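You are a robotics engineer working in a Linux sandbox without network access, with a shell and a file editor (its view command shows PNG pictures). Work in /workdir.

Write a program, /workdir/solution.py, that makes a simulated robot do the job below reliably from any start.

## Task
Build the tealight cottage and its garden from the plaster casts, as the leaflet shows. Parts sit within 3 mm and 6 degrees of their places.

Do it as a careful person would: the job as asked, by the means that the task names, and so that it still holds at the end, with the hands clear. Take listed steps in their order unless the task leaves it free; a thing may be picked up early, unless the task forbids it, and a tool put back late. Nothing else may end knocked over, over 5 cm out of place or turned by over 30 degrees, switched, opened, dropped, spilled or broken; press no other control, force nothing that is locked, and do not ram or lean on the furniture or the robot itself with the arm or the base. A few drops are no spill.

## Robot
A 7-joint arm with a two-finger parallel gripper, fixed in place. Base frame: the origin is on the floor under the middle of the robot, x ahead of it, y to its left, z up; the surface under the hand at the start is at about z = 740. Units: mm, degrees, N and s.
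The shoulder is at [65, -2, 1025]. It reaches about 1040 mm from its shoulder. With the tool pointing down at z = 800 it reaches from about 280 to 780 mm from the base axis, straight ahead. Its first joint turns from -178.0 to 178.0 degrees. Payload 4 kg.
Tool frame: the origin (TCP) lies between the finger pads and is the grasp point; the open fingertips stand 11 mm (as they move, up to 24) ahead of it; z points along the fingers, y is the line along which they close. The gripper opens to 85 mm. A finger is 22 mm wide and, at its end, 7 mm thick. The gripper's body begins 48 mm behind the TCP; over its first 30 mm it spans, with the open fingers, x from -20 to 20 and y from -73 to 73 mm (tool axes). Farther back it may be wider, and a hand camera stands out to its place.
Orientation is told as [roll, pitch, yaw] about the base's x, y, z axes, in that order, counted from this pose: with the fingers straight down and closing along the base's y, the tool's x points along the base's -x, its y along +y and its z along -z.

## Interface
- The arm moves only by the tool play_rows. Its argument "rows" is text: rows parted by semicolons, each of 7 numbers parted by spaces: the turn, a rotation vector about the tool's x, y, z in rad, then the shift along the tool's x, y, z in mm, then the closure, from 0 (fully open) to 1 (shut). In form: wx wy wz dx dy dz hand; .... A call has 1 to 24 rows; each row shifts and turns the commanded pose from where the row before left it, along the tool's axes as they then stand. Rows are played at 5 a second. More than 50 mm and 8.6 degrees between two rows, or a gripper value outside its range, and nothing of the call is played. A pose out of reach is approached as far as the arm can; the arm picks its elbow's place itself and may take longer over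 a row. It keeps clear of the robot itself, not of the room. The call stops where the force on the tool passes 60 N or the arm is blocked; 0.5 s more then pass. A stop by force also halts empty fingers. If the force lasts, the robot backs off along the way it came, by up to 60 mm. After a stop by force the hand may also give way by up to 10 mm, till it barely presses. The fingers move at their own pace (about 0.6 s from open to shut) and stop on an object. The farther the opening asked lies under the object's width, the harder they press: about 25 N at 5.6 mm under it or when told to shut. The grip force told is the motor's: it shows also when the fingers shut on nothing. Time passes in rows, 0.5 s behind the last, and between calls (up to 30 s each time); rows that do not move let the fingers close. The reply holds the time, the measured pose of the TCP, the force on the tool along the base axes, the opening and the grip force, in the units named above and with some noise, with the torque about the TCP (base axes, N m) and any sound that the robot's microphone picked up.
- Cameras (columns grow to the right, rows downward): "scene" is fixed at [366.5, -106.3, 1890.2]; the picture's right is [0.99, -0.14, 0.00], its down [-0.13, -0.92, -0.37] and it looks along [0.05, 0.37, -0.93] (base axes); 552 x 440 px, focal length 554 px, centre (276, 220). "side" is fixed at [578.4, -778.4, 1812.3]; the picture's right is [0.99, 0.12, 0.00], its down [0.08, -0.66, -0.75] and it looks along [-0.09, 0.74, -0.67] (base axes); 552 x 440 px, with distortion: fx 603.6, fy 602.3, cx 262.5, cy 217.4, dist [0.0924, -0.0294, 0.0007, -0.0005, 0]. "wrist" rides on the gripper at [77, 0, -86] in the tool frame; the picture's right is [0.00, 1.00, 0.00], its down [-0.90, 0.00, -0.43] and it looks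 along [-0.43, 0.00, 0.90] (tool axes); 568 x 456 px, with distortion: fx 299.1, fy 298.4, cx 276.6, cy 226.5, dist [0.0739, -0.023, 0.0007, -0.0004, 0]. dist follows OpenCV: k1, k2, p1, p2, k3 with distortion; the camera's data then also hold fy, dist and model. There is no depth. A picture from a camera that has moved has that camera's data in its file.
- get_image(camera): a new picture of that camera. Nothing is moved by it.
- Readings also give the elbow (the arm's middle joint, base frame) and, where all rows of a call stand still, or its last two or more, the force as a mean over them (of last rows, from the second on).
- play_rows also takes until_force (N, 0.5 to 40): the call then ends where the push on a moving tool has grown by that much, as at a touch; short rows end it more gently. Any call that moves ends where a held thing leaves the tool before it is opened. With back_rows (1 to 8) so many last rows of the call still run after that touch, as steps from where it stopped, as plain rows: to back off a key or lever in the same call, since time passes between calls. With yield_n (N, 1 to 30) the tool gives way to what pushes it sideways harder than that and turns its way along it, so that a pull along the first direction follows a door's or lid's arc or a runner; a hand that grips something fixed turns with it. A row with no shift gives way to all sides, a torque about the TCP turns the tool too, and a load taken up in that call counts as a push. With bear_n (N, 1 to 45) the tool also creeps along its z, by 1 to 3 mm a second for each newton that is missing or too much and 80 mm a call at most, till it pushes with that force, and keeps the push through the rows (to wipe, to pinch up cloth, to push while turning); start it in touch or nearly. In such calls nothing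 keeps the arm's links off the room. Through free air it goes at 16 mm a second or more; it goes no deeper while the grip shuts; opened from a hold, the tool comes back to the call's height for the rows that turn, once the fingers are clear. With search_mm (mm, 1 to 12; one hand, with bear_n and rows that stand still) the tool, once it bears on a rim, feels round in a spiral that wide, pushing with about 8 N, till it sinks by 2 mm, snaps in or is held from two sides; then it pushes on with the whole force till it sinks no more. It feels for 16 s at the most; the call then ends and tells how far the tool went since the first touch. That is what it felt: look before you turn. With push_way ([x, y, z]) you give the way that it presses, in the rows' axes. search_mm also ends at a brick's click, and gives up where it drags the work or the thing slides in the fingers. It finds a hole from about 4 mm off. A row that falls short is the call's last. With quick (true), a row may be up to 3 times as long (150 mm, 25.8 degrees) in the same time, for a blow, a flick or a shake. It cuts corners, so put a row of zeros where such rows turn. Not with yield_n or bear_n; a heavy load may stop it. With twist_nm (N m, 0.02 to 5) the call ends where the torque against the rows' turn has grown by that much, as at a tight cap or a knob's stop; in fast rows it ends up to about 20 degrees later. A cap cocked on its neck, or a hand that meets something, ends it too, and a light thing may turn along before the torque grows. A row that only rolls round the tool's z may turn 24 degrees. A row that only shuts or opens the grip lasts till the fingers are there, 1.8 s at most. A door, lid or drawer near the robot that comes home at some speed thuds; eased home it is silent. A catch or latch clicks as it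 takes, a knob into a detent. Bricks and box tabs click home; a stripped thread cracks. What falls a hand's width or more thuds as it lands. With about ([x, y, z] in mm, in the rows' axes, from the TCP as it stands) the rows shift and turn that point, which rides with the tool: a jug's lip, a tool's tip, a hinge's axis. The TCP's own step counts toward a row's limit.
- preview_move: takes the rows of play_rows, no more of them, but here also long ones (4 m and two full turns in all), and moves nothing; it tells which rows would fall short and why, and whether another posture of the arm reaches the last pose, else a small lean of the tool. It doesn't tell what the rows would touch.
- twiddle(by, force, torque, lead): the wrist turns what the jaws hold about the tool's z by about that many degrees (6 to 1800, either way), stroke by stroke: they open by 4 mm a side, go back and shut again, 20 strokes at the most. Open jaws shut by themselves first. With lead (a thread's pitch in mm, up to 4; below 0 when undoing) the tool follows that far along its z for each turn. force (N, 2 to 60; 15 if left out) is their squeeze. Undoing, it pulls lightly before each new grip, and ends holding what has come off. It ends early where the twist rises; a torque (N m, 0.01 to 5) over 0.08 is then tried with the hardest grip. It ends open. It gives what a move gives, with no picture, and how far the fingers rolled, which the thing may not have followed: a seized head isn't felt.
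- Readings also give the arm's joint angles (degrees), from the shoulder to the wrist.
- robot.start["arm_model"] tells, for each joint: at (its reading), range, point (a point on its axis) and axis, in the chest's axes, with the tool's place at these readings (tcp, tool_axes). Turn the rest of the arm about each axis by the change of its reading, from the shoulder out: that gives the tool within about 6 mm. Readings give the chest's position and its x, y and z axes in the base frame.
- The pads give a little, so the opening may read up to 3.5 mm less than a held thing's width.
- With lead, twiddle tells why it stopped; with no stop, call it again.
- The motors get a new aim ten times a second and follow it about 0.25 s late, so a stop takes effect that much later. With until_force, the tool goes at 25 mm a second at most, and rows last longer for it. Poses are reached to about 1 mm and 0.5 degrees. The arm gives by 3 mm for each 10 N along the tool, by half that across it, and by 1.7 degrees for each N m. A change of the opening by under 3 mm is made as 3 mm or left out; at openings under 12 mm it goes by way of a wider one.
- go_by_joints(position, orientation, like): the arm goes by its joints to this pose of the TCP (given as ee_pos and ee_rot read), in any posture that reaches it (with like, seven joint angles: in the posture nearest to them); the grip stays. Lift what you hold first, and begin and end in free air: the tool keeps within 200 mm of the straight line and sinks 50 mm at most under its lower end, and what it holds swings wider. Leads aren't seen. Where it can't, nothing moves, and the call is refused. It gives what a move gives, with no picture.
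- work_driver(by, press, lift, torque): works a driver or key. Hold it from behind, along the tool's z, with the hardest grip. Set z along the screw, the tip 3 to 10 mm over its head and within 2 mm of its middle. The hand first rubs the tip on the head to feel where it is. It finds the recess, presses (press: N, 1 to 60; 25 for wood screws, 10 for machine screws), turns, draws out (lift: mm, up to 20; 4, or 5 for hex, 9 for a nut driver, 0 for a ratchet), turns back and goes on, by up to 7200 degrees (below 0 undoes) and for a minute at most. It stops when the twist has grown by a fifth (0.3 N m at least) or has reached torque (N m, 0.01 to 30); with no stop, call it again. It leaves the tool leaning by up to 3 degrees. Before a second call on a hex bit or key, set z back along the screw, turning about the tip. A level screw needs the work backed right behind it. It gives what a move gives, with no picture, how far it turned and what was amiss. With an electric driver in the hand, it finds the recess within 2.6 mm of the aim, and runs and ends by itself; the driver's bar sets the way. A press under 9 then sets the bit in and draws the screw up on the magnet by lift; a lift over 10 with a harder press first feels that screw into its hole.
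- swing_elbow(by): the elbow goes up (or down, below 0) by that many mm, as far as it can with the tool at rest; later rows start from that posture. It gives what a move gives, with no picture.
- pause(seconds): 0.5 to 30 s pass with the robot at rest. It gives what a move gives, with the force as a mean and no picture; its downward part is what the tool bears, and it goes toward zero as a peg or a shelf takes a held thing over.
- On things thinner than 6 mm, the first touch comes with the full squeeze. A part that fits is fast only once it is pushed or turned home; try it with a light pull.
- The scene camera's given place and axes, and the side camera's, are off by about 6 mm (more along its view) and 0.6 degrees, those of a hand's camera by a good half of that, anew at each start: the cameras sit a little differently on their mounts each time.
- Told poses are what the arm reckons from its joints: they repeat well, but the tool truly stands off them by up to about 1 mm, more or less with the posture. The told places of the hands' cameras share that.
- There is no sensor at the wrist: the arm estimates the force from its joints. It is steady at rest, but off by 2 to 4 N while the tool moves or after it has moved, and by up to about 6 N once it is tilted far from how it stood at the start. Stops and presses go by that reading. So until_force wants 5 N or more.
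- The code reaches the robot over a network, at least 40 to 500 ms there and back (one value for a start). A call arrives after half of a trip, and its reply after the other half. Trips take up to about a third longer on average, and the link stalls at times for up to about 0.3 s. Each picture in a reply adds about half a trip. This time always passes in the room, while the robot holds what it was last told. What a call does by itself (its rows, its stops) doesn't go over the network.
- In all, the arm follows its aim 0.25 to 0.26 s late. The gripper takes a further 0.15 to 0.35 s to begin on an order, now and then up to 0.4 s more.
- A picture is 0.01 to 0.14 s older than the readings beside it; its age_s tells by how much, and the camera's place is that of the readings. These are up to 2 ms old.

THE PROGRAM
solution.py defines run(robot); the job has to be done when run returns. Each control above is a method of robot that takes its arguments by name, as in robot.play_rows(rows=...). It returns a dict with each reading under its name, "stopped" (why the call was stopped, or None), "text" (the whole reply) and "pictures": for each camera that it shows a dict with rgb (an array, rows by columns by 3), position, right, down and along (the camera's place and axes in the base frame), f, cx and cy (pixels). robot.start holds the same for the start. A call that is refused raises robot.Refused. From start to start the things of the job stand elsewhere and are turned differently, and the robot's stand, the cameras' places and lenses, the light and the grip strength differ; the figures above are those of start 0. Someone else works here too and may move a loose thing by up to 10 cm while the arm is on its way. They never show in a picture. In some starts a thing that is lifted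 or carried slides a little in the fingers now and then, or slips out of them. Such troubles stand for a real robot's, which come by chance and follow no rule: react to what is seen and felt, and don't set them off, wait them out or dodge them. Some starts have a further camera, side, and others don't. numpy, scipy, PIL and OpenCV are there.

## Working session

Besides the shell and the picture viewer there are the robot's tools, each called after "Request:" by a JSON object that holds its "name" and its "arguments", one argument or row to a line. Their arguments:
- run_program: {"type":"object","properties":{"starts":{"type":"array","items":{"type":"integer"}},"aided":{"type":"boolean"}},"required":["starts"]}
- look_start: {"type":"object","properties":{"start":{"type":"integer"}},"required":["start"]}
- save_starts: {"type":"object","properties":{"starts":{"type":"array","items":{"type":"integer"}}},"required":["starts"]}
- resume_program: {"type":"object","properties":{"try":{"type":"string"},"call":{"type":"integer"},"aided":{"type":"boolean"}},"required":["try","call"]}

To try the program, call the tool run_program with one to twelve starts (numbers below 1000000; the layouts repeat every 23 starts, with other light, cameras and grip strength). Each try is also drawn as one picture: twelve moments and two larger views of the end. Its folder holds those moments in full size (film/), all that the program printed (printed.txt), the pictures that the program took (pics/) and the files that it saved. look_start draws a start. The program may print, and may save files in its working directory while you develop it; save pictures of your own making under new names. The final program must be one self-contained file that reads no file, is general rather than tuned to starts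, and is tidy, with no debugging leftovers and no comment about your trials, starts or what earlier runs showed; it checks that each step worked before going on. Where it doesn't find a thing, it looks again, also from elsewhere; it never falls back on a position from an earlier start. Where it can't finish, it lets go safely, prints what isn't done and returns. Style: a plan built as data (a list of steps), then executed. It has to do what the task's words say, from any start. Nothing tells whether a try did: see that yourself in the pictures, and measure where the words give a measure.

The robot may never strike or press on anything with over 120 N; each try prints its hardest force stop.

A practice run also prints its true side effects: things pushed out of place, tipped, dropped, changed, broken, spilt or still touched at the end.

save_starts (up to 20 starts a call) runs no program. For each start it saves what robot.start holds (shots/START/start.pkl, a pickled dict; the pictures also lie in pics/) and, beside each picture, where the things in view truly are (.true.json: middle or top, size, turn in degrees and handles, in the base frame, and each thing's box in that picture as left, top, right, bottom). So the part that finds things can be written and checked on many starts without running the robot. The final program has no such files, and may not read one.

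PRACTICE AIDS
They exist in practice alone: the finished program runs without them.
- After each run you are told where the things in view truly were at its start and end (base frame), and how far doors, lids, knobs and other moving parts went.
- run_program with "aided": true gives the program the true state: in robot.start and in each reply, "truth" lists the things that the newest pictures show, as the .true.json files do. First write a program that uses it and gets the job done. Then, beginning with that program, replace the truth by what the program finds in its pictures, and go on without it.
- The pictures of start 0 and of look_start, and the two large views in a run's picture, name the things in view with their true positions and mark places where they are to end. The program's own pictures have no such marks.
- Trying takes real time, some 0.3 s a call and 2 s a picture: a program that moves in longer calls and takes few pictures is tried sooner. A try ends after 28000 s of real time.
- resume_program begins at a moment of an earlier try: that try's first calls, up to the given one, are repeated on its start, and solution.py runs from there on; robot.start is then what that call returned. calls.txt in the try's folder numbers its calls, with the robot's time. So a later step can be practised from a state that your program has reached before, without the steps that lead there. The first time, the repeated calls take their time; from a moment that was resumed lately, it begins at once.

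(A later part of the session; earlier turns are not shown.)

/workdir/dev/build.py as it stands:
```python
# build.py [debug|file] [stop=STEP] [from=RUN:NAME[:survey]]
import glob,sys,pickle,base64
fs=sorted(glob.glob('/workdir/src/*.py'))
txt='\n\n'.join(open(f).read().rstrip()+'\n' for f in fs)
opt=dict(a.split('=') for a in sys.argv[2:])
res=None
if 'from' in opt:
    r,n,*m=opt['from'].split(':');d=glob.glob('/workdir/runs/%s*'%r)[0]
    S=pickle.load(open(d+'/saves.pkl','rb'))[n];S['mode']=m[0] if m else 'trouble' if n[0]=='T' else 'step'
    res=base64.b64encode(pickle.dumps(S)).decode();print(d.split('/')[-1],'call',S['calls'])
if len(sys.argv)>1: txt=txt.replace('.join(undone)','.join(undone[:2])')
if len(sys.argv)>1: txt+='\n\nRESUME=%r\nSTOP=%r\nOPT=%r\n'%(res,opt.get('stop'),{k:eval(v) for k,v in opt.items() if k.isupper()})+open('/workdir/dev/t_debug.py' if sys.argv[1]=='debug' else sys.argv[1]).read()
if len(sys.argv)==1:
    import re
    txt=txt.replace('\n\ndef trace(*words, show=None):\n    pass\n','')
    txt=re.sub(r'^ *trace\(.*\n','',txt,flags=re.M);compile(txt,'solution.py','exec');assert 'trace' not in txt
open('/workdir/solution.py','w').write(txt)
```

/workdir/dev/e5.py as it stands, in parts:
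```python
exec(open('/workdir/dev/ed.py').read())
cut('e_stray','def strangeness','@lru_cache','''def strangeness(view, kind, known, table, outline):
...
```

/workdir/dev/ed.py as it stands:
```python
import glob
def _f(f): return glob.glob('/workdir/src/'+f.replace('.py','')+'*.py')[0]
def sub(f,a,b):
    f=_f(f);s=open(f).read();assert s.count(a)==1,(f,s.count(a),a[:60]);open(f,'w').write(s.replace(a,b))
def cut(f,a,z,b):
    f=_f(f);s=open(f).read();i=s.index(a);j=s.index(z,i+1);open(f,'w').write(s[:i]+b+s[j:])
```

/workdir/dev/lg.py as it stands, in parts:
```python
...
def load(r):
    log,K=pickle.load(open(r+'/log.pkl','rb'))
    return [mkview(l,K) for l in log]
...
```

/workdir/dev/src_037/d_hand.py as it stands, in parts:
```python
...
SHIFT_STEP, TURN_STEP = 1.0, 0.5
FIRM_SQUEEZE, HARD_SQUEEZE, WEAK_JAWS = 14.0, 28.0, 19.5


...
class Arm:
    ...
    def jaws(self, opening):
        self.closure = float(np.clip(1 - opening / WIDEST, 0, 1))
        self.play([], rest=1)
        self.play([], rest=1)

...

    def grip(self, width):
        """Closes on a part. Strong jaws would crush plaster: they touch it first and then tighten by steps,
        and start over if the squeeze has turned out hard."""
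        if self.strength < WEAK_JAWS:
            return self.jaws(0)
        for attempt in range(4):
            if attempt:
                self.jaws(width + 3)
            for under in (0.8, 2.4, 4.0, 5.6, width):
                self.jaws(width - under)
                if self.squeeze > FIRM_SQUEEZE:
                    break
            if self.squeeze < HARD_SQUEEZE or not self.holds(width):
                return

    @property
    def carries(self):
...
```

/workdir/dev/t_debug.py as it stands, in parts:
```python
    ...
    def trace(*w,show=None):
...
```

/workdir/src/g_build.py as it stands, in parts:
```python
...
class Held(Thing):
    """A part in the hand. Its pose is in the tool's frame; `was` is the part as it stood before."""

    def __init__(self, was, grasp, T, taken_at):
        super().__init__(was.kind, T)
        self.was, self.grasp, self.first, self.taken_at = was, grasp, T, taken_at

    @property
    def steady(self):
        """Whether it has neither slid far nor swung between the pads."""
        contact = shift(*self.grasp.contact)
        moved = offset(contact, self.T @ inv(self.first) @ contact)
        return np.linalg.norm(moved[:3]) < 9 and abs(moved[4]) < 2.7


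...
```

View /workdir/view/a.png

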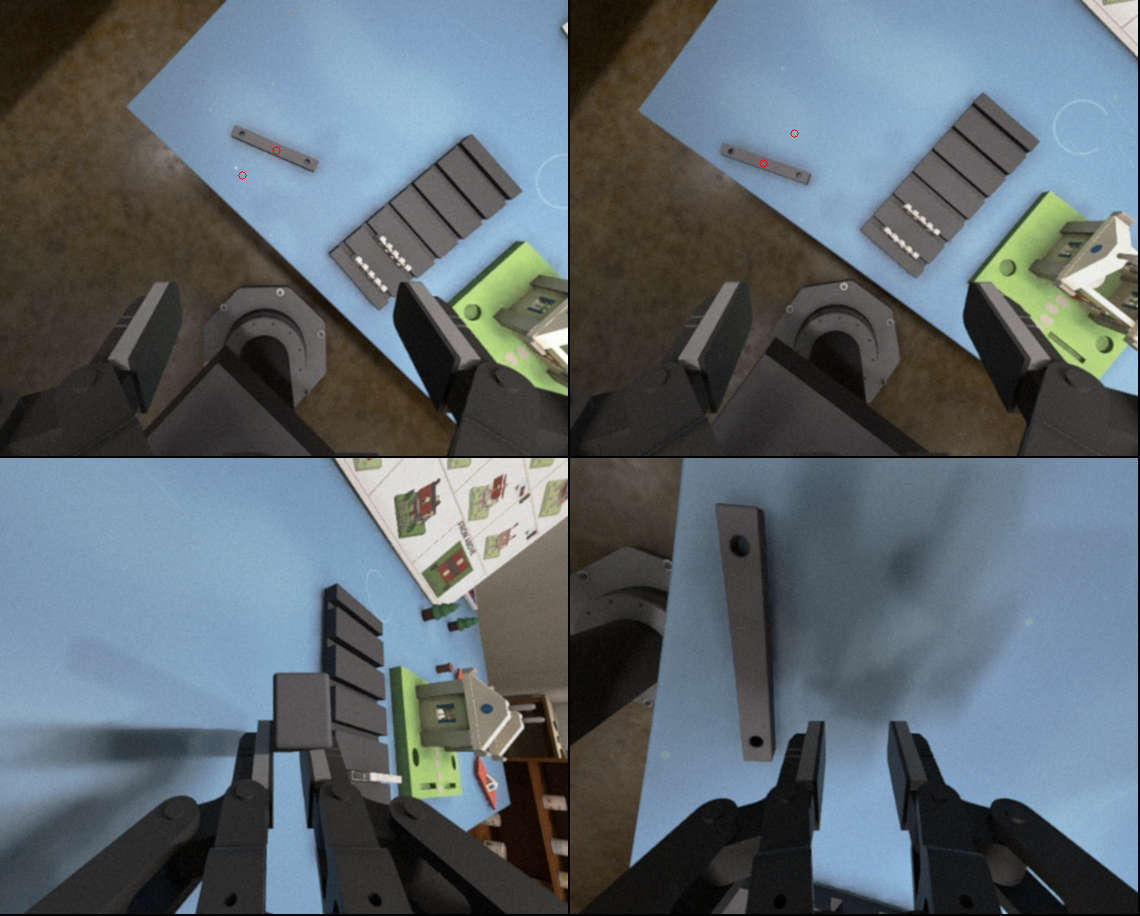

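```bash
cd /workdir && grep -H " N [0-9]" runs/*/printed.txt | sed 's/.*_start\([0-9]*\).* N \([0-9.]*\).*/\1 \2/' | sort -n -u -k1,1 | sort -n -k2 | awk '{printf "%s:%s ",$1,$2}'; echo; python3 - <<'E'
import pickle,numpy as np
c=pickle.load(open('/workdir/runs/038_start49/calls.pkl','rb'))
last=None
for i,(n,k,r) in enumerate(c):
    if n=='play_rows':
        rows=k['rows'].split(';');h=float(rows[-1].split()[-1]);o=85*(1-h)
        if len(rows)==1 and o<12 and 200<i<380: print(i+1,'ask %.1f'%o,r['opening'],r['finger_force'],round(r['clock']-c[i-1][2]['clock'],2),[l for l in r['text'].split('\n') if 'sound' in l or 'crack' in l])
E
cat dev/x16.py | head -40; cat runs/040_start48/solution.py
```

```text
14:15.0 101:15.8 111:15.9 3:16.2 7:16.5 11:16.6 45:16.6 118:17.1 18:17.5 4:17.5 8:17.6 0:17.7 12:18.4 31:18.7 44:19.0 36:19.1 103:19.3 23:19.6 40:19.7 33:19.9 6:20.2 30:20.5 2:20.8 115:20.9 106:21.0 100:21.3 25:21.3 17:21.6 21:21.8 5:21.9 35:22.5 105:22.7 37:22.8 42:22.8 41:22.9 15:23.0 57:23.3 38:23.4 29:24.0 47:24.0 16:24.4 32:25.0 107:25.9 104:26.3 117:26.4 113:26.5 102:26.7 108:26.7 114:27.1 112:27.9 10:28.6 39:28.9 48:29.0 19:29.4 20:29.9 46:30.2 34:30.8 13:31.3 110:31.7 27:32.6 9:32.6 43:32.7 22:33.3 116:33.6 109:34.2 1:34.7 49:35.0 
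import pickle,glob,collections,numpy as np,os
rows=[]
for d in sorted(glob.glob('/workdir/runs/*')):
    f=d+'/calls.pkl'
    if not os.path.exists(f): continue
    C=pickle.load(open(f,'rb'))
    if not C or C[0][0]!='play_rows' or C[0][2].get('opening',99)>3: continue
    N=C[1][2]['finger_force'];last=None;prev=None;out=collections.defaultdict(list);crash=[]
    for i,(n,k,r) in enumerate(C[:-1]):
        if 'crash' in r.get('text',''): crash.append(i+1)
        if n!='play_rows': continue
        c=float(k['rows'].split()[-1])
        if c!=last and last is not None and c>last and 'opening' in C[i+1][2] and len(k['rows'].split(';'))==1:
            o=C[i+1][2]['opening']
            if 2<o<9 and C[i+1][2]['finger_force']>8: out[(round(85*(1-last),1),round(85*(1-c),1))].append(C[i+1][2]['finger_force'])
        last=c
    rows.append((N,os.path.basename(d),crash,{k:'%d/%d'%(sum(x>0.88*N for x in v),len(v)) for k,v in out.items()}))
for r in sorted(rows,key=lambda r:r[0])[::-1][:45]: print(*r)
print(np.round(np.percentile([r[0] for r in rows],[0,10,25,50,75,90,100]),1))
import numpy as np
def run(robot):
    S={'t':0}
    def call(os,move=0):
        rows=';'.join('0 0 0 %.2f 0 0 %.4f'%(move*(-1)**i,1-o/85) for i,o in enumerate(os))
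        r=robot.play_rows(rows=rows);d=r['clock']-S['t'];S['t']=r['clock'];return r,d
    def ask(os,move=0):
        os=[os] if np.isscalar(os) else list(os)
        a,d=call(os,move);b,_=call(os[-1:])
        return '%.0f'%b['finger_force']+('!' if 'crash' in a['text']+b['text'] else '')+'(%.1f)'%d
    L=np.linspace
    T={'ramp13-3/3':[13,L(13,3,4)[1:]],'ramp13-3/10':[13,L(13,3,11)[1:]],'ramp13-3/24':[13,L(13,3,25)[1:]],
       'ramp10-5.5/12':[10,L(10,5.5,13)[1:]],'ramp6.3-5.3/20':[10,6.3,L(6.3,5.3,21)[1:]],'ramp6.3-3/11':[10,6.3,L(6.3,3,12)[1:]],
       '6.1,5.9':[10,6.1,5.9],'6.1,5.75':[10,6.1,5.75],'6.1,4.4':[10,6.1,4.4],'6.1,1':[10,6.1,1],'6.1,0':[10,6.1,0],
       'dip3':[10,6.1,[3,6.1]],'dip0':[10,6.1,[0,6.1]],'18,3':[18,3],'16,3':[16,3],'14.5,3':[14.5,3],'11,3':[11,3],'13,2':[13,2],'13,3.7':[13,3.7],
       'relax':[13,5.2,6.1],'relax2':[13,3,5.7]}
    for k,seq in T.items():
        print(k,' | '.join([' '.join([ask(o) for o in seq][1:]) for _ in range(6)]))Traceback (most recent call last):
  File "<stdin>", line 7, in <module>
KeyError: 'clock'
```

```bash
cd /workdir && python3 - <<'E'
import pickle,numpy as np
c=pickle.load(open('/workdir/runs/038_start49/calls.pkl','rb'))
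t=0
for i,(n,k,r) in enumerate(c):
    if n=='play_rows':
        rows=k['rows'].split(';');h=float(rows[-1].split()[-1]);o=85*(1-h)
        if len(rows)==1 and o<12 and 200<i<380: print(i+1,'ask %.1f'%o,r['opening'],r['finger_force'],round(r['clock']-t,2),[l for l in r['text'].split('\n') if 'sound' in l or 'crack' in l],end=' | ' if i%2 else '\n')
    t=r.get('clock',t)
print(c[352][2]['text'])
E
cat runs/039_start48/printed.txt | cut -c1-230; cat runs/040_start48/printed.txt | cut -c1-230
```

```text
213 ask 6.0 7.1 0.7 1.7 []
214 ask 6.0 6.9 0.2 1.1 [] | 215 ask 4.4 6.9 35.3 1.2 []
216 ask 4.4 6.9 35.0 1.0 [] | 217 ask 9.9 9.9 0.0 1.6 []
218 ask 9.9 9.9 0.1 1.0 [] | 219 ask 6.0 6.9 2.5 1.8 []
220 ask 6.0 6.9 2.3 1.0 [] | 221 ask 4.4 6.9 12.2 1.1 []
222 ask 4.4 6.9 38.2 1.1 [] | 223 ask 9.9 9.9 0.1 1.5 []
224 ask 9.9 9.9 0.0 0.9 [] | 225 ask 6.0 6.9 0.6 1.8 []
226 ask 6.0 6.9 0.8 1.0 [] | 227 ask 4.4 6.9 35.8 1.2 []
228 ask 4.4 6.9 35.4 1.0 [] | 229 ask 9.9 9.9 0.0 1.6 []
230 ask 9.9 9.9 0.0 1.0 [] | 231 ask 6.0 6.9 7.1 1.8 []
232 ask 6.0 6.9 6.6 1.0 [] | 233 ask 4.4 6.9 20.8 1.9 []
234 ask 4.4 6.9 20.4 1.0 [] | 251 ask 6.0 6.9 0.6 1.9 []
252 ask 6.0 6.9 1.4 1.0 [] | 253 ask 4.4 6.9 36.2 1.4 []
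254 ask 4.4 6.9 36.0 1.0 [] | 255 ask 9.9 10.3 0.0 1.5 []
256 ask 9.9 10.3 0.1 0.9 [] | 257 ask 6.0 6.9 2.2 1.9 []
258 ask 6.0 6.9 2.5 0.9 [] | 259 ask 4.4 6.9 36.7 1.4 []
260 ask 4.4 6.9 36.2 1.1 [] | 261 ask 9.9 10.3 0.0 1.5 []
262 ask 9.9 10.3 0.1 0.9 [] | 263 ask 6.0 6.9 4.8 1.6 []
264 ask 6.0 6.9 4.7 1.1 [] | 265 ask 4.4 6.9 37.6 1.4 []
266 ask 4.4 6.9 37.4 1.0 [] | 267 ask 9.9 9.9 0.0 1.5 []
268 ask 9.9 9.9 0.1 1.0 [] | 269 ask 6.0 6.9 0.2 1.7 []
270 ask 6.0 6.9 0.9 1.0 [] | 271 ask 4.4 6.9 19.6 1.8 []
272 ask 4.4 6.9 19.3 1.0 [] | 300 ask 6.0 6.9 0.2 1.8 [] | 301 ask 6.0 6.9 0.1 0.9 []
302 ask 4.4 6.9 35.7 1.3 [] | 303 ask 4.4 6.9 35.7 1.0 []
304 ask 9.9 10.3 0.1 1.5 [] | 305 ask 9.9 10.3 0.0 1.0 []
306 ask 6.0 6.9 7.4 1.8 [] | 307 ask 6.0 6.9 6.9 1.0 []
308 ask 4.4 6.9 38.0 1.3 [] | 309 ask 4.4 6.9 38.4 1.0 []
310 ask 9.9 9.9 0.0 1.5 [] | 311 ask 9.9 9.9 0.2 1.1 []
312 ask 6.0 6.9 0.6 1.5 [] | 313 ask 6.0 6.9 0.9 1.1 []
314 ask 4.4 6.9 36.3 1.2 [] | 315 ask 4.4 6.9 35.9 1.0 []
316 ask 9.9 10.3 0.1 1.5 [] | 317 ask 9.9 10.3 0.1 1.0 []
318 ask 6.0 6.9 2.6 1.8 [] | 319 ask 6.0 6.9 2.3 1.0 []
320 ask 4.4 6.9 36.7 1.2 [] | 321 ask 4.4 6.9 36.3 1.0 []
348 ask 6.0 6.9 1.8 1.9 [] | 349 ask 6.0 6.9 2.1 1.0 []
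350 ask 4.4 6.9 35.5 1.1 [] | 351 ask 4.4 6.9 35.1 1.0 []
352 ask 9.9 9.9 0.0 1.5 [] | 353 ask 9.9 9.9 0.1 1.0 []
354 ask 6.0 6.9 3.8 1.5 [] | 355 ask 6.0 6.9 4.2 1.0 []
356 ask 4.4 7.1 19.8 1.9 [] | 357 ask 4.4 7.1 20.1 1.0 []
clock: 658.8
ee_pos: [301.5, 561.3, 807.9]
ee_rot: [0.0, 0.0, -48.4]
ft_force: [-0.3, 2.4, 1.9]
mean force: [-0.29, 2.47, 1.94]
ft_torque: [-0.52, 0.2, 0.09]
opening: 9.9
finger_force: 0.1
joint angles: [60.8, 54.5, -12.6, 66.0, 11.7, 60.6, 57.7]
elbow: [232.0, 295.0, 1269.9]
joints allow a turn about the tool's z of: [270.0, -140.0]
chest position: [0.1, 0.1, 1024.6]
chest axes: [[1.0, 0.0, 0.0], [0.0, 1.0, 0.0], [0.0, 0.0, 1.0]]
[13, 5.7] ['32', '30', '30', '30', '31', '31', '31']
[13, 5.2] ['32', '33', '32', '32', '33', '32', '32']
[13, 4.4] ['32', '32', '33', '33', '32', '32', '32']
[13, 3.0] ['21', '32', '21', '33', '21', '32', '21']
[9.9, 5.7] ['32', '6>20', '31', '31', '30', '31', '30']
[9.9, 5.2] ['31', '32', '32', '32', '32', '32', '31']
[9.9, 4.4] ['32', '32', '30', '31', '32', '32', '31']
[9.9, 6.1, 5.6] ['0 19', '6 20', '0 29', '0 20', '1 29', '3 31', '1 31']
[9.9, 6.1, 3.0] ['1 19', '3 30', '5 20', '0 29', '5 20', '2 30', '4 31']
[9.9, 6.1, 2.0] ['2 20', '2 31', '1 32', '1 30', '1 29', '1 30', '0 19']
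[9.9, 6.5, 3.4] ['2 31', '2 30', '1 30', '1 30', '2 19', '0 19', '4 30']
[9.9, 6.9, 3.8] ['2 30', '0 30', '0 30', '2 20', '0 33', '2 30', '1 19']
[10.5, 7.4, 4.3] ['1 29', '0 32', '0 32', '2 30', '1 30', '0 19', '0 32']
[12, 8.6, 5.5] ['0 32', '0 30', '0 32', '0 32', '0 32', '0 32', '0 30']
ramp13-3/3 29(1.5) | 30(1.5) | 30(1.7) | 30(1.9) | 30(1.5) | 31(1.5)
ramp13-3/10 31(3.3) | 31(3.7) | 32(3.1) | 32(3.6) | 33(3.5) | 30(3.7)
ramp13-3/24 20(6.3) | 31(6.5) | 31(6.1) | 32(6.9) | 30(6.1) | 31(6.1)
ramp10-5.5/12 19(4.5) | 20(4.8) | 30(3.7) | 20(4.0) | 31(3.8) | 31(3.5)
ramp6.3-5.3/20 1(1.6) 20(4.8) | 0(1.7) 0(4.7) | 2(1.4) 20(4.9) | 3(1.4) 31(5.6) | 0(1.5) 31(5.2) | 1(1.6) 19(5.1)
ramp6.3-3/11 1(1.6) 30(3.3) | 4(1.4) 30(3.3) | 3(1.4) 30(3.3) | 0(1.5) 30(3.4) | 0(1.4) 32(3.5) | 1(1.6) 29(3.1)
6.1,5.9 1(1.4) 1(0.9) | 3(1.7) 3(0.9) | 5(1.8) 5(1.0) | 5(1.5) 5(0.9) | 0(1.7) 0(0.9) | 4(1.4) 4(0.9)
6.1,5.75 5(1.4) 5(0.9) | 5(1.5) 5(0.8) | 0(1.6) 0(0.8) | 2(1.5) 2(0.9) | 4(1.7) 4(0.9) | 5(1.5) 5(0.9)
6.1,4.4 0(1.7) 32(1.5) | 1(1.5) 30(1.3) | 1(1.5) 20(1.8) | 2(1.5) 31(1.3) | 5(1.7) 31(1.3) | 1(1.7) 30(1.1)
6.1,1 1(1.7) 36(1.3) | 0(1.5) 36(1.2) | 2(1.7) 36(1.3) | 2(1.7) 36(1.2) | 1(1.7) 36(1.3) | 1(1.7) 36(1.3)
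6.1,0 1(1.7) 35(1.1) | 1(1.7) 36(1.2) | 1(1.7) 36(1.3) | 1(1.5) 36(1.3) | 1(1.7) 36(1.3) | 4(1.5) 4(5.7)
dip3 6(1.7) 1(2.1) | 2(1.4) 5(2.0) | 6(1.8) 1(2.0) | 3(1.7) 1(2.2) | 3(1.7) 4(1.8) | 5(1.5) 1(2.2)
dip0 2(1.4) 2(2.0) | 1(1.4) 0(2.3) | 2(1.4) 4(2.2) | 5(1.7) 5(5.9) | 0(1.6) 2(2.3) | 4(1.7) 4(5.9)
18,3 32(1.4) | 32(1.4) | 32(1.3) | 33(1.2) | 33(1.3) | 33(1.3)
16,3 22(1.9) | 33(1.3) | 21(1.9) | 32(1.3) | 20(1.9) | 32(1.3)
14.5,3 21(1.8) | 32(1.3) | 33(1.2) | 21(2.1) | 33(1.3) | 21(2.0)
11,3 32(1.3) | 33(1.3) | 33(1.3) | 33(1.1) | 32(1.3) | 33(1.3)
13,2 32(1.3) | 21(1.8) | 32(1.3) | 21(1.8) | 32(1.3) | 33(1.3)
13,3.7 32(1.5) | 31(1.4) | 31(1.5) | 30(1.7) | 31(1.5) | 31(1.5)
relax 31(1.5) 2(1.6) | 31(1.5) 1(1.6) | 30(1.1) 1(1.6) | 31(1.5) 2(1.8) | 31(1.5) 1(1.7) | 31(1.5) 2(1.5)
relax2 33(1.3) 6(1.5) | 32(1.1) 30(1.8) | 21(1.9) 21(1.6) | 33(1.3) 31(1.7) | 21(1.7) 20(1.4) | 33(1.3) 32(1.6)
```

```bash
cd /workdir && python3 - <<'E'
import pickle,numpy as np,glob
c=pickle.load(open('/workdir/runs/038_start49/calls.pkl','rb'))
for i,(n,k,r) in enumerate(c):
    if 'crash' in r.get('text',''): print(i+1,k,r['text'][:200].replace('\n',' | '),[l for l in r['text'].split('\n') if 'crash' in l])
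for d in sorted(glob.glob('/workdir/runs/*/calls.pkl')):
    C=pickle.load(open(d,'rb'))
    for i,(n,k,r) in enumerate(C):
        if 'crash' in r.get('text',''):
            print(d.split('/')[-2],i+1,'N',C[1][2].get('finger_force'),[('%.1f'%(85*(1-float(k['rows'].split()[-1]))),r.get('opening'),r.get('finger_force')) for n,k,r in C[max(i-3,0):i+2] if n=='play_rows' and 'rows' in k])
E
grep -n "door wall" -A12 runs/038_start49/trace.txt | cut -c1-200 | head -40; cat runs/037_start49/printed.txt; python3 dev/x16.py | head -30 | cut -c1-200
```

```text
356 {'rows': '0.000 0.000 0.000 0.0 0.0 0.0 0.948'} clock: 663.2 | ee_pos: [301.5, 561.3, 807.7] | ee_rot: [0.0, 0.0, -48.4] | ft_force: [-0.3, 2.5, 1.9] | mean force: [-0.31, 2.45, 1.96] | ft_torque: [-0.53, 0.19, 0.09] | opening: 7.1 | finger_force: 19.8 | joint ang ['heard: crash']
017_start1 230 N 0.0 [('18.0', 18.0, 0.1), ('18.0', 18.0, 0.2), ('0.0', 7.7, 43.1), ('0.0', 7.7, 42.6)]
025_start10 559 N 28.6 [('0.0', 56.1, 36.0), ('0.0', 39.9, 2.7), ('67.0', 67.3, 0.1)]
031_start3 97 N 17.5 [('0.0', 18.0, 21.5), ('43.0', 43.2, 0.1), ('43.0', 43.2, 0.1), ('43.0', 43.2, 0.0)]
031_start9 149 N 32.6 [('14.0', 17.2, 18.2), ('14.0', 17.2, 18.1), ('42.2', 42.4, 0.2), ('42.2', 42.4, 0.0)]
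038_start49 356 N 35.0 [('9.9', 9.9, 0.1), ('6.0', 6.9, 3.8), ('6.0', 6.9, 4.2), ('4.4', 7.1, 19.8), ('4.4', 7.1, 20.1)]
18:stock 2 [('window wall', 331.0, 587.0, 0), ('door wall', 301.0, 561.0, 0), ('side wall', 271.0, 534.0, 0), ('side wall', 242.0, 508.0, 0), ('fence', 212.0, 481.0, 0), ('fence', 182.0, 455.0, 0), ('
19-STEP tealight @48
20-[0/17] pin tealight 0.79 [18.] [0.8 1.4 0.  0.  0.  0.3]
21-grasp True 3.0 38.2 lean 20 20 tips 0 0
22-[1/18] between 0.73 [ 0.09  0.06  0.03 -0.   -0.   -0.02] [-0.71 -0.27  0.2  -0.03  0.36 -0.27]
23-opening 37.5 20.4 [-0.4 -0.5  0.7]
24-[2/19] hold 0.57 [0.69 0.64 0.52] [0. 0. 0.] [ 0.1   0.06 -0.01  0.01  0.   -0.  ]
25-elbow 13 6
26-[3/20] hold 0.58 [0.71 0.58 0.33] [0. 0. 0.] [ 0.07 -0.01 -0.    0.    0.    0.  ]
27-base 0.95 [ 0.4  -0.11 -0.41  0.05 -0.02 -0.  ]
28-miss [-0.47  0.66 14.6 ] [ 0.23 -0.01 -0.07] stray 0.81
29-[4/21] hold 0.61 [0.74 0.66 0.44] [0. 0. 0.] [ 0.12 -0.01 -0.01  0.01 -0.01  0.  ]
30-base 0.94 [-0.18  0.05  0.2   0.03 -0.02 -0.01]
--
240:STEP door wall @342
241:[100/89] pin door wall 0.99 [58.] [ 0.3 -0.2  0.   0.   0.  -0. ]
242-grasp True 0.1 6.85 lean 0 0 tips 0 0
243-[101/90] between 0.91 [-0.24  0.14  0.04  0.01 -0.    0.02] [ 0.08 -0.1   0.13 -0.05 -0.03 -0.03]
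244-SOUND @356 heard: crash
245-opening 7.1 20.1 [-0.4  2.5  1.9]
246-[102/91] hold 0.34 [0.52 0.37 0.29] [0. 0. 0.] [ 0.01  0.26 -0.   -0.01 -0.    0.19]
247-UNSTEADY
248-[103/92] hold 0.29 [0.47 0.36 0.31] [0. 0. 0.] [ 0.02  0.25 -0.   -0.03  0.    0.23]
249-down [ 0.79 -0.3  -2.71] [ 2.5  2.2 -0.8]
250:[104/93] pin door wall 0.51 [7.] [ 0.1 -0.4  0.   0.  -0.   0.2]
251:[105/93] pin door wall 0.57 [13.] [-4.8 -0.5 -0.   0.  -0.  -0.1]
252:[106/94] pin door wall 0.45 [0.] [ 1.4 -0.2 -0.   0.   0.  -0. ]
253:[107/94] pin door wall 0.44 [-1.] [-2.8 -0.1  0.   0.  -0.   0. ]
254:[108/95] pin door wall 0.37 [-26.] [ 1.4  0.  -0.   0.   0.   0.6]
255:[109/95] pin door wall 0.37 [-26.] [ 1.4  0.  -0.   0.   0.   0.5]
256-elbow 14 4
257:[110/96] pin door wall 0.36 [-38.] [ 1.1 -0.1 -0.   0.  -0.   0.1]
258:[111/96] pin door wall 0.34 [-47.] [ 1.2  0.2 -0.   0.  -0.   0.4]
259:TROUBLE the door wall is not where it was T0 @377
260-elbow 10 5
261-base 0.97 [ 0.11  0.2   0.23  0.02  0.01 -0.01]
262-slot 0 window wall 0.39 [ -60.  -72.  -63. -112.  -23.  -26.  -35.  -65.] [-18.    2.6   0.    0.    0.    0.1] 0.02
263-slot 1 fence 0.45 [ -8.   4. -16. -24. -13.  -2. -28. -56.] [-0.7 -0.   0.   0.   0.  -0. ] -0.35
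264-slot 2 window wall 0.36 [-58. -71. -64. -33. -64. -74. -43. -26.] [ 6.7  0.8  0.1 11.3  0.   0. ] -0.04
265-slot 3 window wall 0.3 [-68. -76. -81. -60. -85. -84. -41. -48.] [  6.9  -0.9   0.1 -11.5   0.   -0. ] 0.02
Looking again: no chimney pot in sight.
door wall: the fingers did not close on it as expected.
Looking again: no door wall in sight.
Looking again: no door wall, chimney pot in sight.
Looking again: no door wall in sight.
Stopping: the door wall could not be set.
Not done: door wall, left gable, right gable, ridge, back slab, front slab, left chimney pot, right chimney pot, left fence, right fence, left fir, right fir.
35.0 038_start49 [356] {(6.0, 4.4): '11/14'}
34.7 031_start1 [] {(5.2, 3.6): '2/3'}
34.7 025_start1 [] {(6.0, 4.4): '2/3', (18.0, 6.0): '1/1'}
34.2 036_start109 [] {(6.0, 4.4): '6/11', (18.0, 6.0): '1/1'}
34.2 035_start109 [] {(6.0, 4.4): '8/12', (18.0, 6.0): '1/1'}
33.6 036_start116 [] {(18.0, 6.0): '1/1', (6.0, 4.4): '11/16'}
33.3 030_start22 [] {(18.0, 6.0): '1/1', (6.0, 4.4): '7/10'}
33.3 028_start22 [] {(18.0, 6.0): '1/1', (6.0, 4.4): '6/9'}
32.7 034_start43 [] {(6.0, 4.4): '11/13', (18.0, 6.0): '1/1'}
32.6 031_start9 [149] {(6.0, 4.4): '2/3'}
32.6 030_start27 [] {(18.0, 6.0): '3/3', (6.0, 4.4): '8/10', (5.2, 3.6): '7/8'}
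32.6 028_start27 [] {(18.0, 6.0): '1/1', (6.0, 4.4): '7/10', (5.2, 3.6): '9/10'}
32.6 025_start9 [] {(6.0, 4.4): '2/4'}
31.7 035_start110 [] {(18.0, 6.0): '1/1', (6.0, 4.4): '8/11', (5.2, 3.6): '2/4'}
31.3 029_start13 [] {(6.0, 4.4): '12/14', (5.1, 3.5): '2/3'}
31.3 027_start13 [] {(6.0, 4.4): '5/9'}
30.8 033_start34 [] {(6.0, 4.4): '10/13'}
30.2 034_start46 [] {(6.0, 4.4): '8/11', (18.0, 6.0): '1/1'}
29.9 030_start20 [] {(6.0, 4.4): '10/12', (18.0, 6.0): '1/1'}
29.9 028_start20 [] {(6.0, 4.4): '7/9', (9.9, 6.0): '1/1'}
29.4 030_start19 [] {(6.0, 4.4): '10/13', (18.0, 6.0): '1/1'}
29.4 028_start19 [] {(6.0, 4.4): '10/13'}
29.0 038_start48 [] {(6.0, 4.4): '3/7', (18.0, 6.0): '1/1', (5.2, 3.6): '8/8'}
28.9 034_start39 [] {(6.0, 4.4): '5/8', (18.0, 6.0): '2/2', (5.2, 3.6): '4/4'}
28.6 027_start10 [] {(6.0, 4.4): '6/9', (18.0, 6.0): '1/1'}
28.6 025_start10 [559] {(18.0, 0.0): '4/4'}
27.9 035_start112 [] {(6.0, 4.4): '7/10', (18.0, 6.0): '2/2'}
27.1 035_start114 [] {(6.0, 4.4): '8/13', (5.2, 3.6): '4/4'}
26.7 035_start108 [] {(6.0, 4.4): '5/5', (5.2, 3.6): '4/4'}
26.7 033_start102 [] {(6.0, 4.4): '2/4', (18.0, 6.0): '1/1'}
```

```bash
cd /workdir && cat > solution.py <<'E'
import numpy as np
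def run(robot):
    S={'t':0,'crash':False}
    def call(o):
        r=robot.play_rows(rows='0 0 0 0 0 0 %.4f'%(1-o/85));d=r['clock']-S['t'];S['t']=r['clock'];return r,d
    def ask(o):
        a,d=call(o);b,_=call(o)
        S['crash']|='crash' in a['text']+b['text']
        return '%.0f'%b['finger_force']+('!' if S['crash'] else '')+'(%.1f)'%d
    for seq,n in (([9.9,5.7],14),([18,5.7],8),([9.9,4.4],10),([9.9,6,4.4],16),([9.9,0],3)):
        out=[]
        for _ in range(n):
            out.append([ask(o) for o in seq][-1])
            if S['crash']: break
        print(seq,' '.join(out))
        if S['crash']: return
E
```

```text
(no output)
```

Request:
{"name": "resume_program", "arguments": {
  "try": "038_start49",
  "call": 347
}}

```text
start 49: the program ran to its end; ended at 678 s after 20 calls; force stops 0; side effects: ct front broken; bit~0/4 is still touched; bit~0/5 is still touched; picture: runs/043_start49/film.png
truly, at the start (base frame, mm): garden base middle [476.0, 466.0, 748.0], turned -44.0 degrees; battery tealight middle [857.0, 176.0, 757.0], turned 168.0 degrees; corner post middle [74.0, 611.0, 776.0], turned -146.0 degrees; corner post middle [344.0, 281.0, 776.0], turned 151.0 degrees; corner post middle [257.0, 378.0, 776.0], turned -31.0 degrees; corner post middle [214.0, 703.0, 776.0], turned 115.0 degrees; picket fence middle [182.0, 455.0, 764.0], turned -48.0 degrees; picket fence middle [212.0, 481.0, 764.0], turned -48.0 degrees; side wall middle [242.0, 508.0, 776.0], turned -48.0 degrees; side wall middle [272.0, 535.0, 776.0], turned -48.0 degrees; door wall middle [302.0, 561.0, 776.0], turned -48.0 degrees; window wall middle [332.0, 588.0, 776.0], turned -48.0 degrees; cottage gable middle [324.0, 743.0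, 770.0], turned 87.0 degrees; roof slab middle [639.0, 271.0, 754.0], turned 163.0 degrees; chimney pot middle [444.0, 235.0, 752.0], turned -47.0 degrees; potted fir middle [375.0, 383.0, 769.0], turned 21.0 degrees
truly, at the end (base frame, mm): garden base middle [476.0, 466.0, 748.0], turned -44.0 degrees; battery tealight middle [492.0, 482.0, 767.0], turned 169.0 degrees; corner post middle [549.0, 472.0, 783.0], turned 136.0 degrees; corner post middle [435.0, 493.0, 783.0], turned -44.0 degrees; corner post middle [504.0, 426.0, 783.0], turned 46.0 degrees; corner post middle [479.0, 539.0, 783.0], turned -134.0 degrees; picket fence middle [182.0, 455.0, 764.0], turned -48.0 degrees; picket fence middle [212.0, 481.0, 764.0], turned -48.0 degrees; side wall middle [457.0, 516.0, 784.0], turned 46.0 degrees; side wall middle [526.0, 448.0, 784.0], turned -134.0 degrees; door wall middle [-2472.0, -13082.0, -59972.0], turned -48.0 degrees; window wall middle [514.0, 506.0, 784.0], turned -44.0 degrees; cottage gable middle [324.0, 743.0, 770.0], turned 87.0 degrees; roof slab middle [639.0, 271.0, 754.0], turned 163.0 degrees; chimney pot middle [444.0, 235.0, 752.0], turned -47.0 degrees; potted fir middle [375.0, 383.0, 769.0], turned 21.0 degrees
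[9.9, 5.7] 7(1.6) 6(1.6) 7(1.6) 36(1.7) 38!(1.8)
```

```bash
cd /workdir && cat > dev/x22.py <<'E'
import pickle,glob,collections,numpy as np,os,re
first=collections.defaultdict(list);later=collections.defaultdict(list);mx=collections.defaultdict(list)
for d in sorted(glob.glob('/workdir/runs/*')):
    f=d+'/calls.pkl'
    if not os.path.exists(f) or not os.path.exists(d+'/trace.txt'): continue
    C=pickle.load(open(f,'rb'))
    if not C or C[0][0]!='play_rows' or C[0][2].get('opening',99)>3: continue
    N=C[1][2]['finger_force'];last=None
    steps=[(int(m[2]),m[1]) for m in re.finditer(r'STEP (.*) @(\d+)',open(d+'/trace.txt').read())]
    for i,(n,k,r) in enumerate(C[:-1]):
        if n!='play_rows': continue
        o=round(85*(1-float(k['rows'].split()[-1])),1)
        name=[s for c,s in steps if c<=i][-1:] or ['']
        if o!=last and last is not None and o<last and 'opening' in C[i+1][2] and 2<C[i+1][2]['opening']<9:
            F=C[i+1][2]['finger_force']
            if o in (6.0,5.2,5.1): (first if last>12 else later)[name[0]].append((F,N,C[i+1][2]['opening']))
            if F>34.5: mx[name[0]].append((F,os.path.basename(d)[9:]))
        last=o
for n in first:
    for lab,a in (('first',first[n]),('later',later[n])):
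        a=np.array(a)
        if len(a): print(n,lab,len(a),'hard',(a[:,0]>12).sum(),np.histogram(a[:,0],[-1,1.5,3,4,5,6,8,12,25,50])[0],'op',np.unique(a[:,2],return_counts=True))
for n in mx: print(n,sorted(mx[n])[::-1][:9])
E
python3 dev/x22.py
```

```text
window wall first 81 hard 12 [37  5  4  9 11  3  0  4  8] op (array([6.6, 6.7, 6.8, 6.9, 7. , 7.1, 7.2, 7.3]), array([ 1, 12, 39, 11,  1,  2,  9,  6]))
window wall later 55 hard 0 [26 13  2  7  4  3  0  0  0] op (array([6.6, 6.7, 6.8, 6.9, 7.2]), array([ 3,  7, 30, 14,  1]))
left wall first 71 hard 2 [42 15  6  4  2  0  0  1  1] op (array([6.6, 6.7, 6.8, 6.9, 7. , 7.1, 7.3]), array([ 2, 15, 33, 17,  1,  1,  2]))
left wall later 50 hard 1 [28  9  2  3  3  4  0  0  1] op (array([6.6, 6.7, 6.8, 6.9]), array([ 2, 10, 21, 17]))
right wall first 63 hard 9 [30  2  1  8  7  6  0  2  7] op (array([5.9, 6.6, 6.7, 6.8, 6.9, 7. , 7.1, 7.2, 7.3]), array([ 1,  1, 13, 27, 12,  1,  2,  4,  2]))
right wall later 45 hard 0 [24  7  4  4  2  4  0  0  0] op (array([6.6, 6.7, 6.8, 6.9]), array([ 1,  6, 20, 18]))
door wall first 57 hard 16 [20  5  1  5  8  2  0  5 11] op (array([6.6, 6.7, 6.8, 6.9, 7. , 7.1, 7.2, 7.3]), array([ 1,  9, 15,  9,  1,  4, 13,  5]))
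door wall later 50 hard 0 [11 22 11  6  0  0  0  0  0] op (array([6.6, 6.7, 6.8, 6.9]), array([ 3, 10, 28,  9]))
right fence first 20 hard 1 [13  3  2  1  0  0  0  1  0] op (array([5.9, 6. , 6.1, 6.3]), array([6, 5, 8, 1]))
right fence later 41 hard 0 [21  8  0  1 10  1  0  0  0] op (array([5.9, 6. , 6.1]), array([ 9, 14, 18]))
left fence first 13 hard 3 [5 5 0 0 0 0 0 1 2] op (array([5.9, 6. , 6.1, 6.5]), array([4, 2, 5, 2]))
left fence later 18 hard 2 [8 3 1 1 1 2 0 0 2] op (array([5.9, 6. , 6.1, 6.5]), array([5, 3, 9, 1]))
right gable first 2 hard 0 [0 0 1 1 0 0 0 0 0] op (array([5.9, 6. ]), array([1, 1]))
right gable later 4 hard 0 [4 0 0 0 0 0 0 0 0] op (array([5.9, 6. ]), array([2, 2]))
tealight first 5 hard 0 [2 2 1 0 0 0 0 0 0] op (array([6. , 6.7, 6.8, 7. ]), array([1, 1, 2, 1]))
tealight later 4 hard 0 [2 1 0 0 1 0 0 0 0] op (array([6. , 6.8]), array([2, 2]))
left wall [(37.4, '49'), (37.0, '109'), (36.4, '116'), (36.2, '49'), (36.1, '10'), (36.0, '49'), (35.7, '22'), (35.2, '1'), (35.0, '109')]
right wall [(38.4, '49'), (36.6, '109'), (36.3, '49'), (36.3, '22'), (36.1, '109'), (35.9, '49'), (35.8, '116'), (35.7, '49'), (35.7, '27')]
door wall [(36.0, '116'), (35.7, '10'), (35.6, '109'), (35.4, '1'), (35.2, '109'), (35.1, '49'), (35.1, '27'), (34.8, '27')]
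window wall [(40.9, '22'), (38.2, '49'), (36.0, '109'), (36.0, '10'), (35.8, '116'), (35.7, '116'), (35.6, '27'), (35.4, '49'), (35.1, '22')]
left fence [(40.2, '27'), (40.1, '27'), (39.9, '27'), (39.9, '27'), (39.7, '27'), (39.4, '27'), (39.4, '27'), (39.2, '27'), (34.9, '48')]
right fence [(40.1, '27'), (40.0, '27'), (39.9, '27'), (39.9, '27'), (39.7, '27'), (39.6, '27'), (39.2, '27'), (39.0, '27'), (38.4, '110')]
right gable [(37.6, '13'), (37.3, '13')]
tealight [(42.0, '1'), (41.9, '1'), (34.6, '9')]
```

```bash
cd /workdir && cat > solution.py <<'E'
import numpy as np
def run(robot):
    S={'t':0,'crash':False}
    def call(o,dy=0):
        r=robot.play_rows(rows='0 0 0 0 %.1f 0 %.3f'%(dy,1-o/85));d=r['clock']-S['t'];S['t']=r['clock'];return r,d
    def ask(o):
        a,d=call(o);b,_=call(o)
        S['crash']|='crash' in a['text']+b['text']
        return '%.1f'%b['finger_force']+('!' if S['crash'] else '')+('/%.1f'%b['opening'] if b['finger_force']<12 else '')
    side=1
    for seq,n in (([18,9.9,6.5,4.4],14),([18,9.9,6.5,5.5],14),([18,9.9,6.5,3.3],14),([18,9.9,7.2,4.0],14),([18,6.5,5.5],14)):
        out=[]
        for k in range(n):
            ask(seq[0]);call(seq[0],[1,-1,-1,1][k%4])
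            out.append('>'.join([ask(o) for o in seq[1:]][-2:]))
            if S['crash']: break
        call(18,-sum([1,-1,-1,1][k%4] for k in range(n)))
        print(seq,' '.join(out))
        if S['crash']: return
E
```

```text
(no output)
```

Request:
{"name": "resume_program", "arguments": {
  "try": "038_start49",
  "call": 212
}}

```text
start 49: the program ran to its end; ended at 1161 s after 607 calls; force stops 0; side effects: none; picture: runs/044_start49/film.png
truly, at the start (base frame, mm): garden base middle [476.0, 466.0, 748.0], turned -44.0 degrees; battery tealight middle [857.0, 176.0, 757.0], turned 168.0 degrees; corner post middle [74.0, 611.0, 776.0], turned -146.0 degrees; corner post middle [344.0, 281.0, 776.0], turned 151.0 degrees; corner post middle [257.0, 378.0, 776.0], turned -31.0 degrees; corner post middle [214.0, 703.0, 776.0], turned 115.0 degrees; picket fence middle [182.0, 455.0, 764.0], turned -48.0 degrees; picket fence middle [212.0, 481.0, 764.0], turned -48.0 degrees; side wall middle [242.0, 508.0, 776.0], turned -48.0 degrees; side wall middle [272.0, 535.0, 776.0], turned -48.0 degrees; door wall middle [302.0, 561.0, 776.0], turned -48.0 degrees; window wall middle [332.0, 588.0, 776.0], turned -48.0 degrees; cottage gable middle [324.0, 743.0, 770.0], turned 87.0 degrees; roof slab middle [639.0, 271.0, 754.0], turned 163.0 degrees; chimney pot middle [444.0, 235.0, 752.0], turned -47.0 degrees; potted fir middle [375.0, 383.0, 769.0], turned 21.0 degrees
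truly, at the end (base frame, mm): garden base middle [476.0, 466.0, 748.0], turned -44.0 degrees; battery tealight middle [492.0, 482.0, 767.0], turned 169.0 degrees; corner post middle [549.0, 472.0, 783.0], turned 136.0 degrees; corner post middle [435.0, 493.0, 783.0], turned -44.0 degrees; corner post middle [504.0, 426.0, 783.0], turned 46.0 degrees; corner post middle [479.0, 539.0, 783.0], turned -134.0 degrees; picket fence middle [182.0, 455.0, 764.0], turned -48.0 degrees; picket fence middle [212.0, 482.0, 764.0], turned -48.0 degrees; side wall middle [242.0, 508.0, 776.0], turned -48.0 degrees; side wall middle [272.0, 535.0, 776.0], turned -48.0 degrees; door wall middle [302.0, 561.0, 776.0], turned -48.0 degrees; window wall middle [330.0, 588.0, 776.0], turned -48.0 degrees; cottage gable middle [324.0, 743.0, 770.0], turned 87.0 degrees; roof slab middle [639.0, 271.0, 754.0], turned 163.0 degrees; chimney pot middle [444.0, 235.0, 752.0], turned -47.0 degrees; potted fir middle [375.0, 383.0, 769.0], turned 21.0 degrees
[18, 9.9, 6.5, 4.4] 4.8/6.9>37.2 3.1/6.9>36.4 2.9/6.9>36.8 0.7/6.9>35.3 1.5/6.9>36.3 2.6/6.9>36.8 1.0/6.9>35.2 2.3/6.9>36.3 0.4/6.9>21.7 0.1/7.1>38.3 2.6/6.9>19.6 4.7/6.9>37.1 0.8/6.9>35.8 0.6/6.9>35.6
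[18, 9.9, 6.5, 5.5] 1.5/6.9>36.4 2.2/6.9>36.3 3.0/6.9>19.3 0.2/7.1>38.4 0.7/6.9>35.5 2.4/6.9>36.9 2.6/6.9>36.6 2.2/6.9>36.6 2.4/6.9>36.7 3.0/6.9>37.2 0.1/6.9>36.2 0.3/6.9>36.0 1.6/6.9>36.4 0.8/6.9>36.0
[18, 9.9, 6.5, 3.3] 0.2/6.9>35.7 1.7/6.9>35.9 1.3/6.9>35.9 3.1/7.1>36.4 3.6/6.9>36.5 2.3/6.9>36.2 0.7/6.9>35.4 2.5/6.9>36.4 1.7/6.9>35.7 1.8/6.9>35.8 0.4/6.9>35.0 1.4/6.9>35.2 3.5/6.9>36.7 3.3/6.9>36.9
[18, 9.9, 7.2, 4.0] 0.2/8.1>39.2 1.3/6.9>36.0 0.1/8.1>38.3 0.0/8.1>39.5 2.9/6.9>19.2 1.6/6.9>21.0 1.9/6.9>35.4 1.3/6.9>19.1 0.0/7.1>37.6 1.3/6.9>36.0 0.0/8.1>39.0 1.5/6.9>35.5 2.0/6.9>21.7 0.3/7.1>21.2
[18, 6.5, 5.5] 1.9/6.9>35.3 3.2/6.9>36.9 3.3/6.9>36.7 3.4/6.9>36.7 3.1/6.9>36.6 3.6/6.9>36.6 3.3/6.9>19.6 1.0/6.9>34.9 3.2/6.9>36.4 3.0/6.9>37.2 2.9/7.1>35.8 3.5/6.9>36.6 2.7/6.9>36.2 3.1/7.1>19.3
```

```bash
cd /workdir && python3 - <<'E'
exec(open('dev/ed.py').read())
cut('d_hand','    def grip(self, width):','    @property\n    def carries','''    def grip(self, width):
        """Closes on a part. Strong jaws would crush plaster: they touch it first and then tighten by steps.
        A thin part gets their whole strength all the same, but hardly more than that if the touch was faint."""
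        if self.strength < WEAK_JAWS:
            return self.jaws(0)
        self.jaws(width - 0.4)
        for _ in range(10):
            if width > THIN or self.strength < STRONG_JAWS or FAINT_TOUCH[0] < self.squeeze < FAINT_TOUCH[1]:
                break
            self.jaws(width + 3)
            self.jaws(width - 0.4)
        for under in (3.5, 6.6, width):
            if self.squeeze < FIRM_SQUEEZE:
                self.jaws(width - under)

''')
sub('d_hand','FIRM_SQUEEZE, HARD_SQUEEZE, WEAK_JAWS = 14.0, 28.0, 19.5\n','''FAINT_TOUCH, FIRM_SQUEEZE = (0.4, 1.8), 14.0
WEAK_JAWS, STRONG_JAWS = 19.5, 31.5
THIN = 8.0
''')
E
python3 dev/build.py debug FLIP=1
```

```text
(no output)
```

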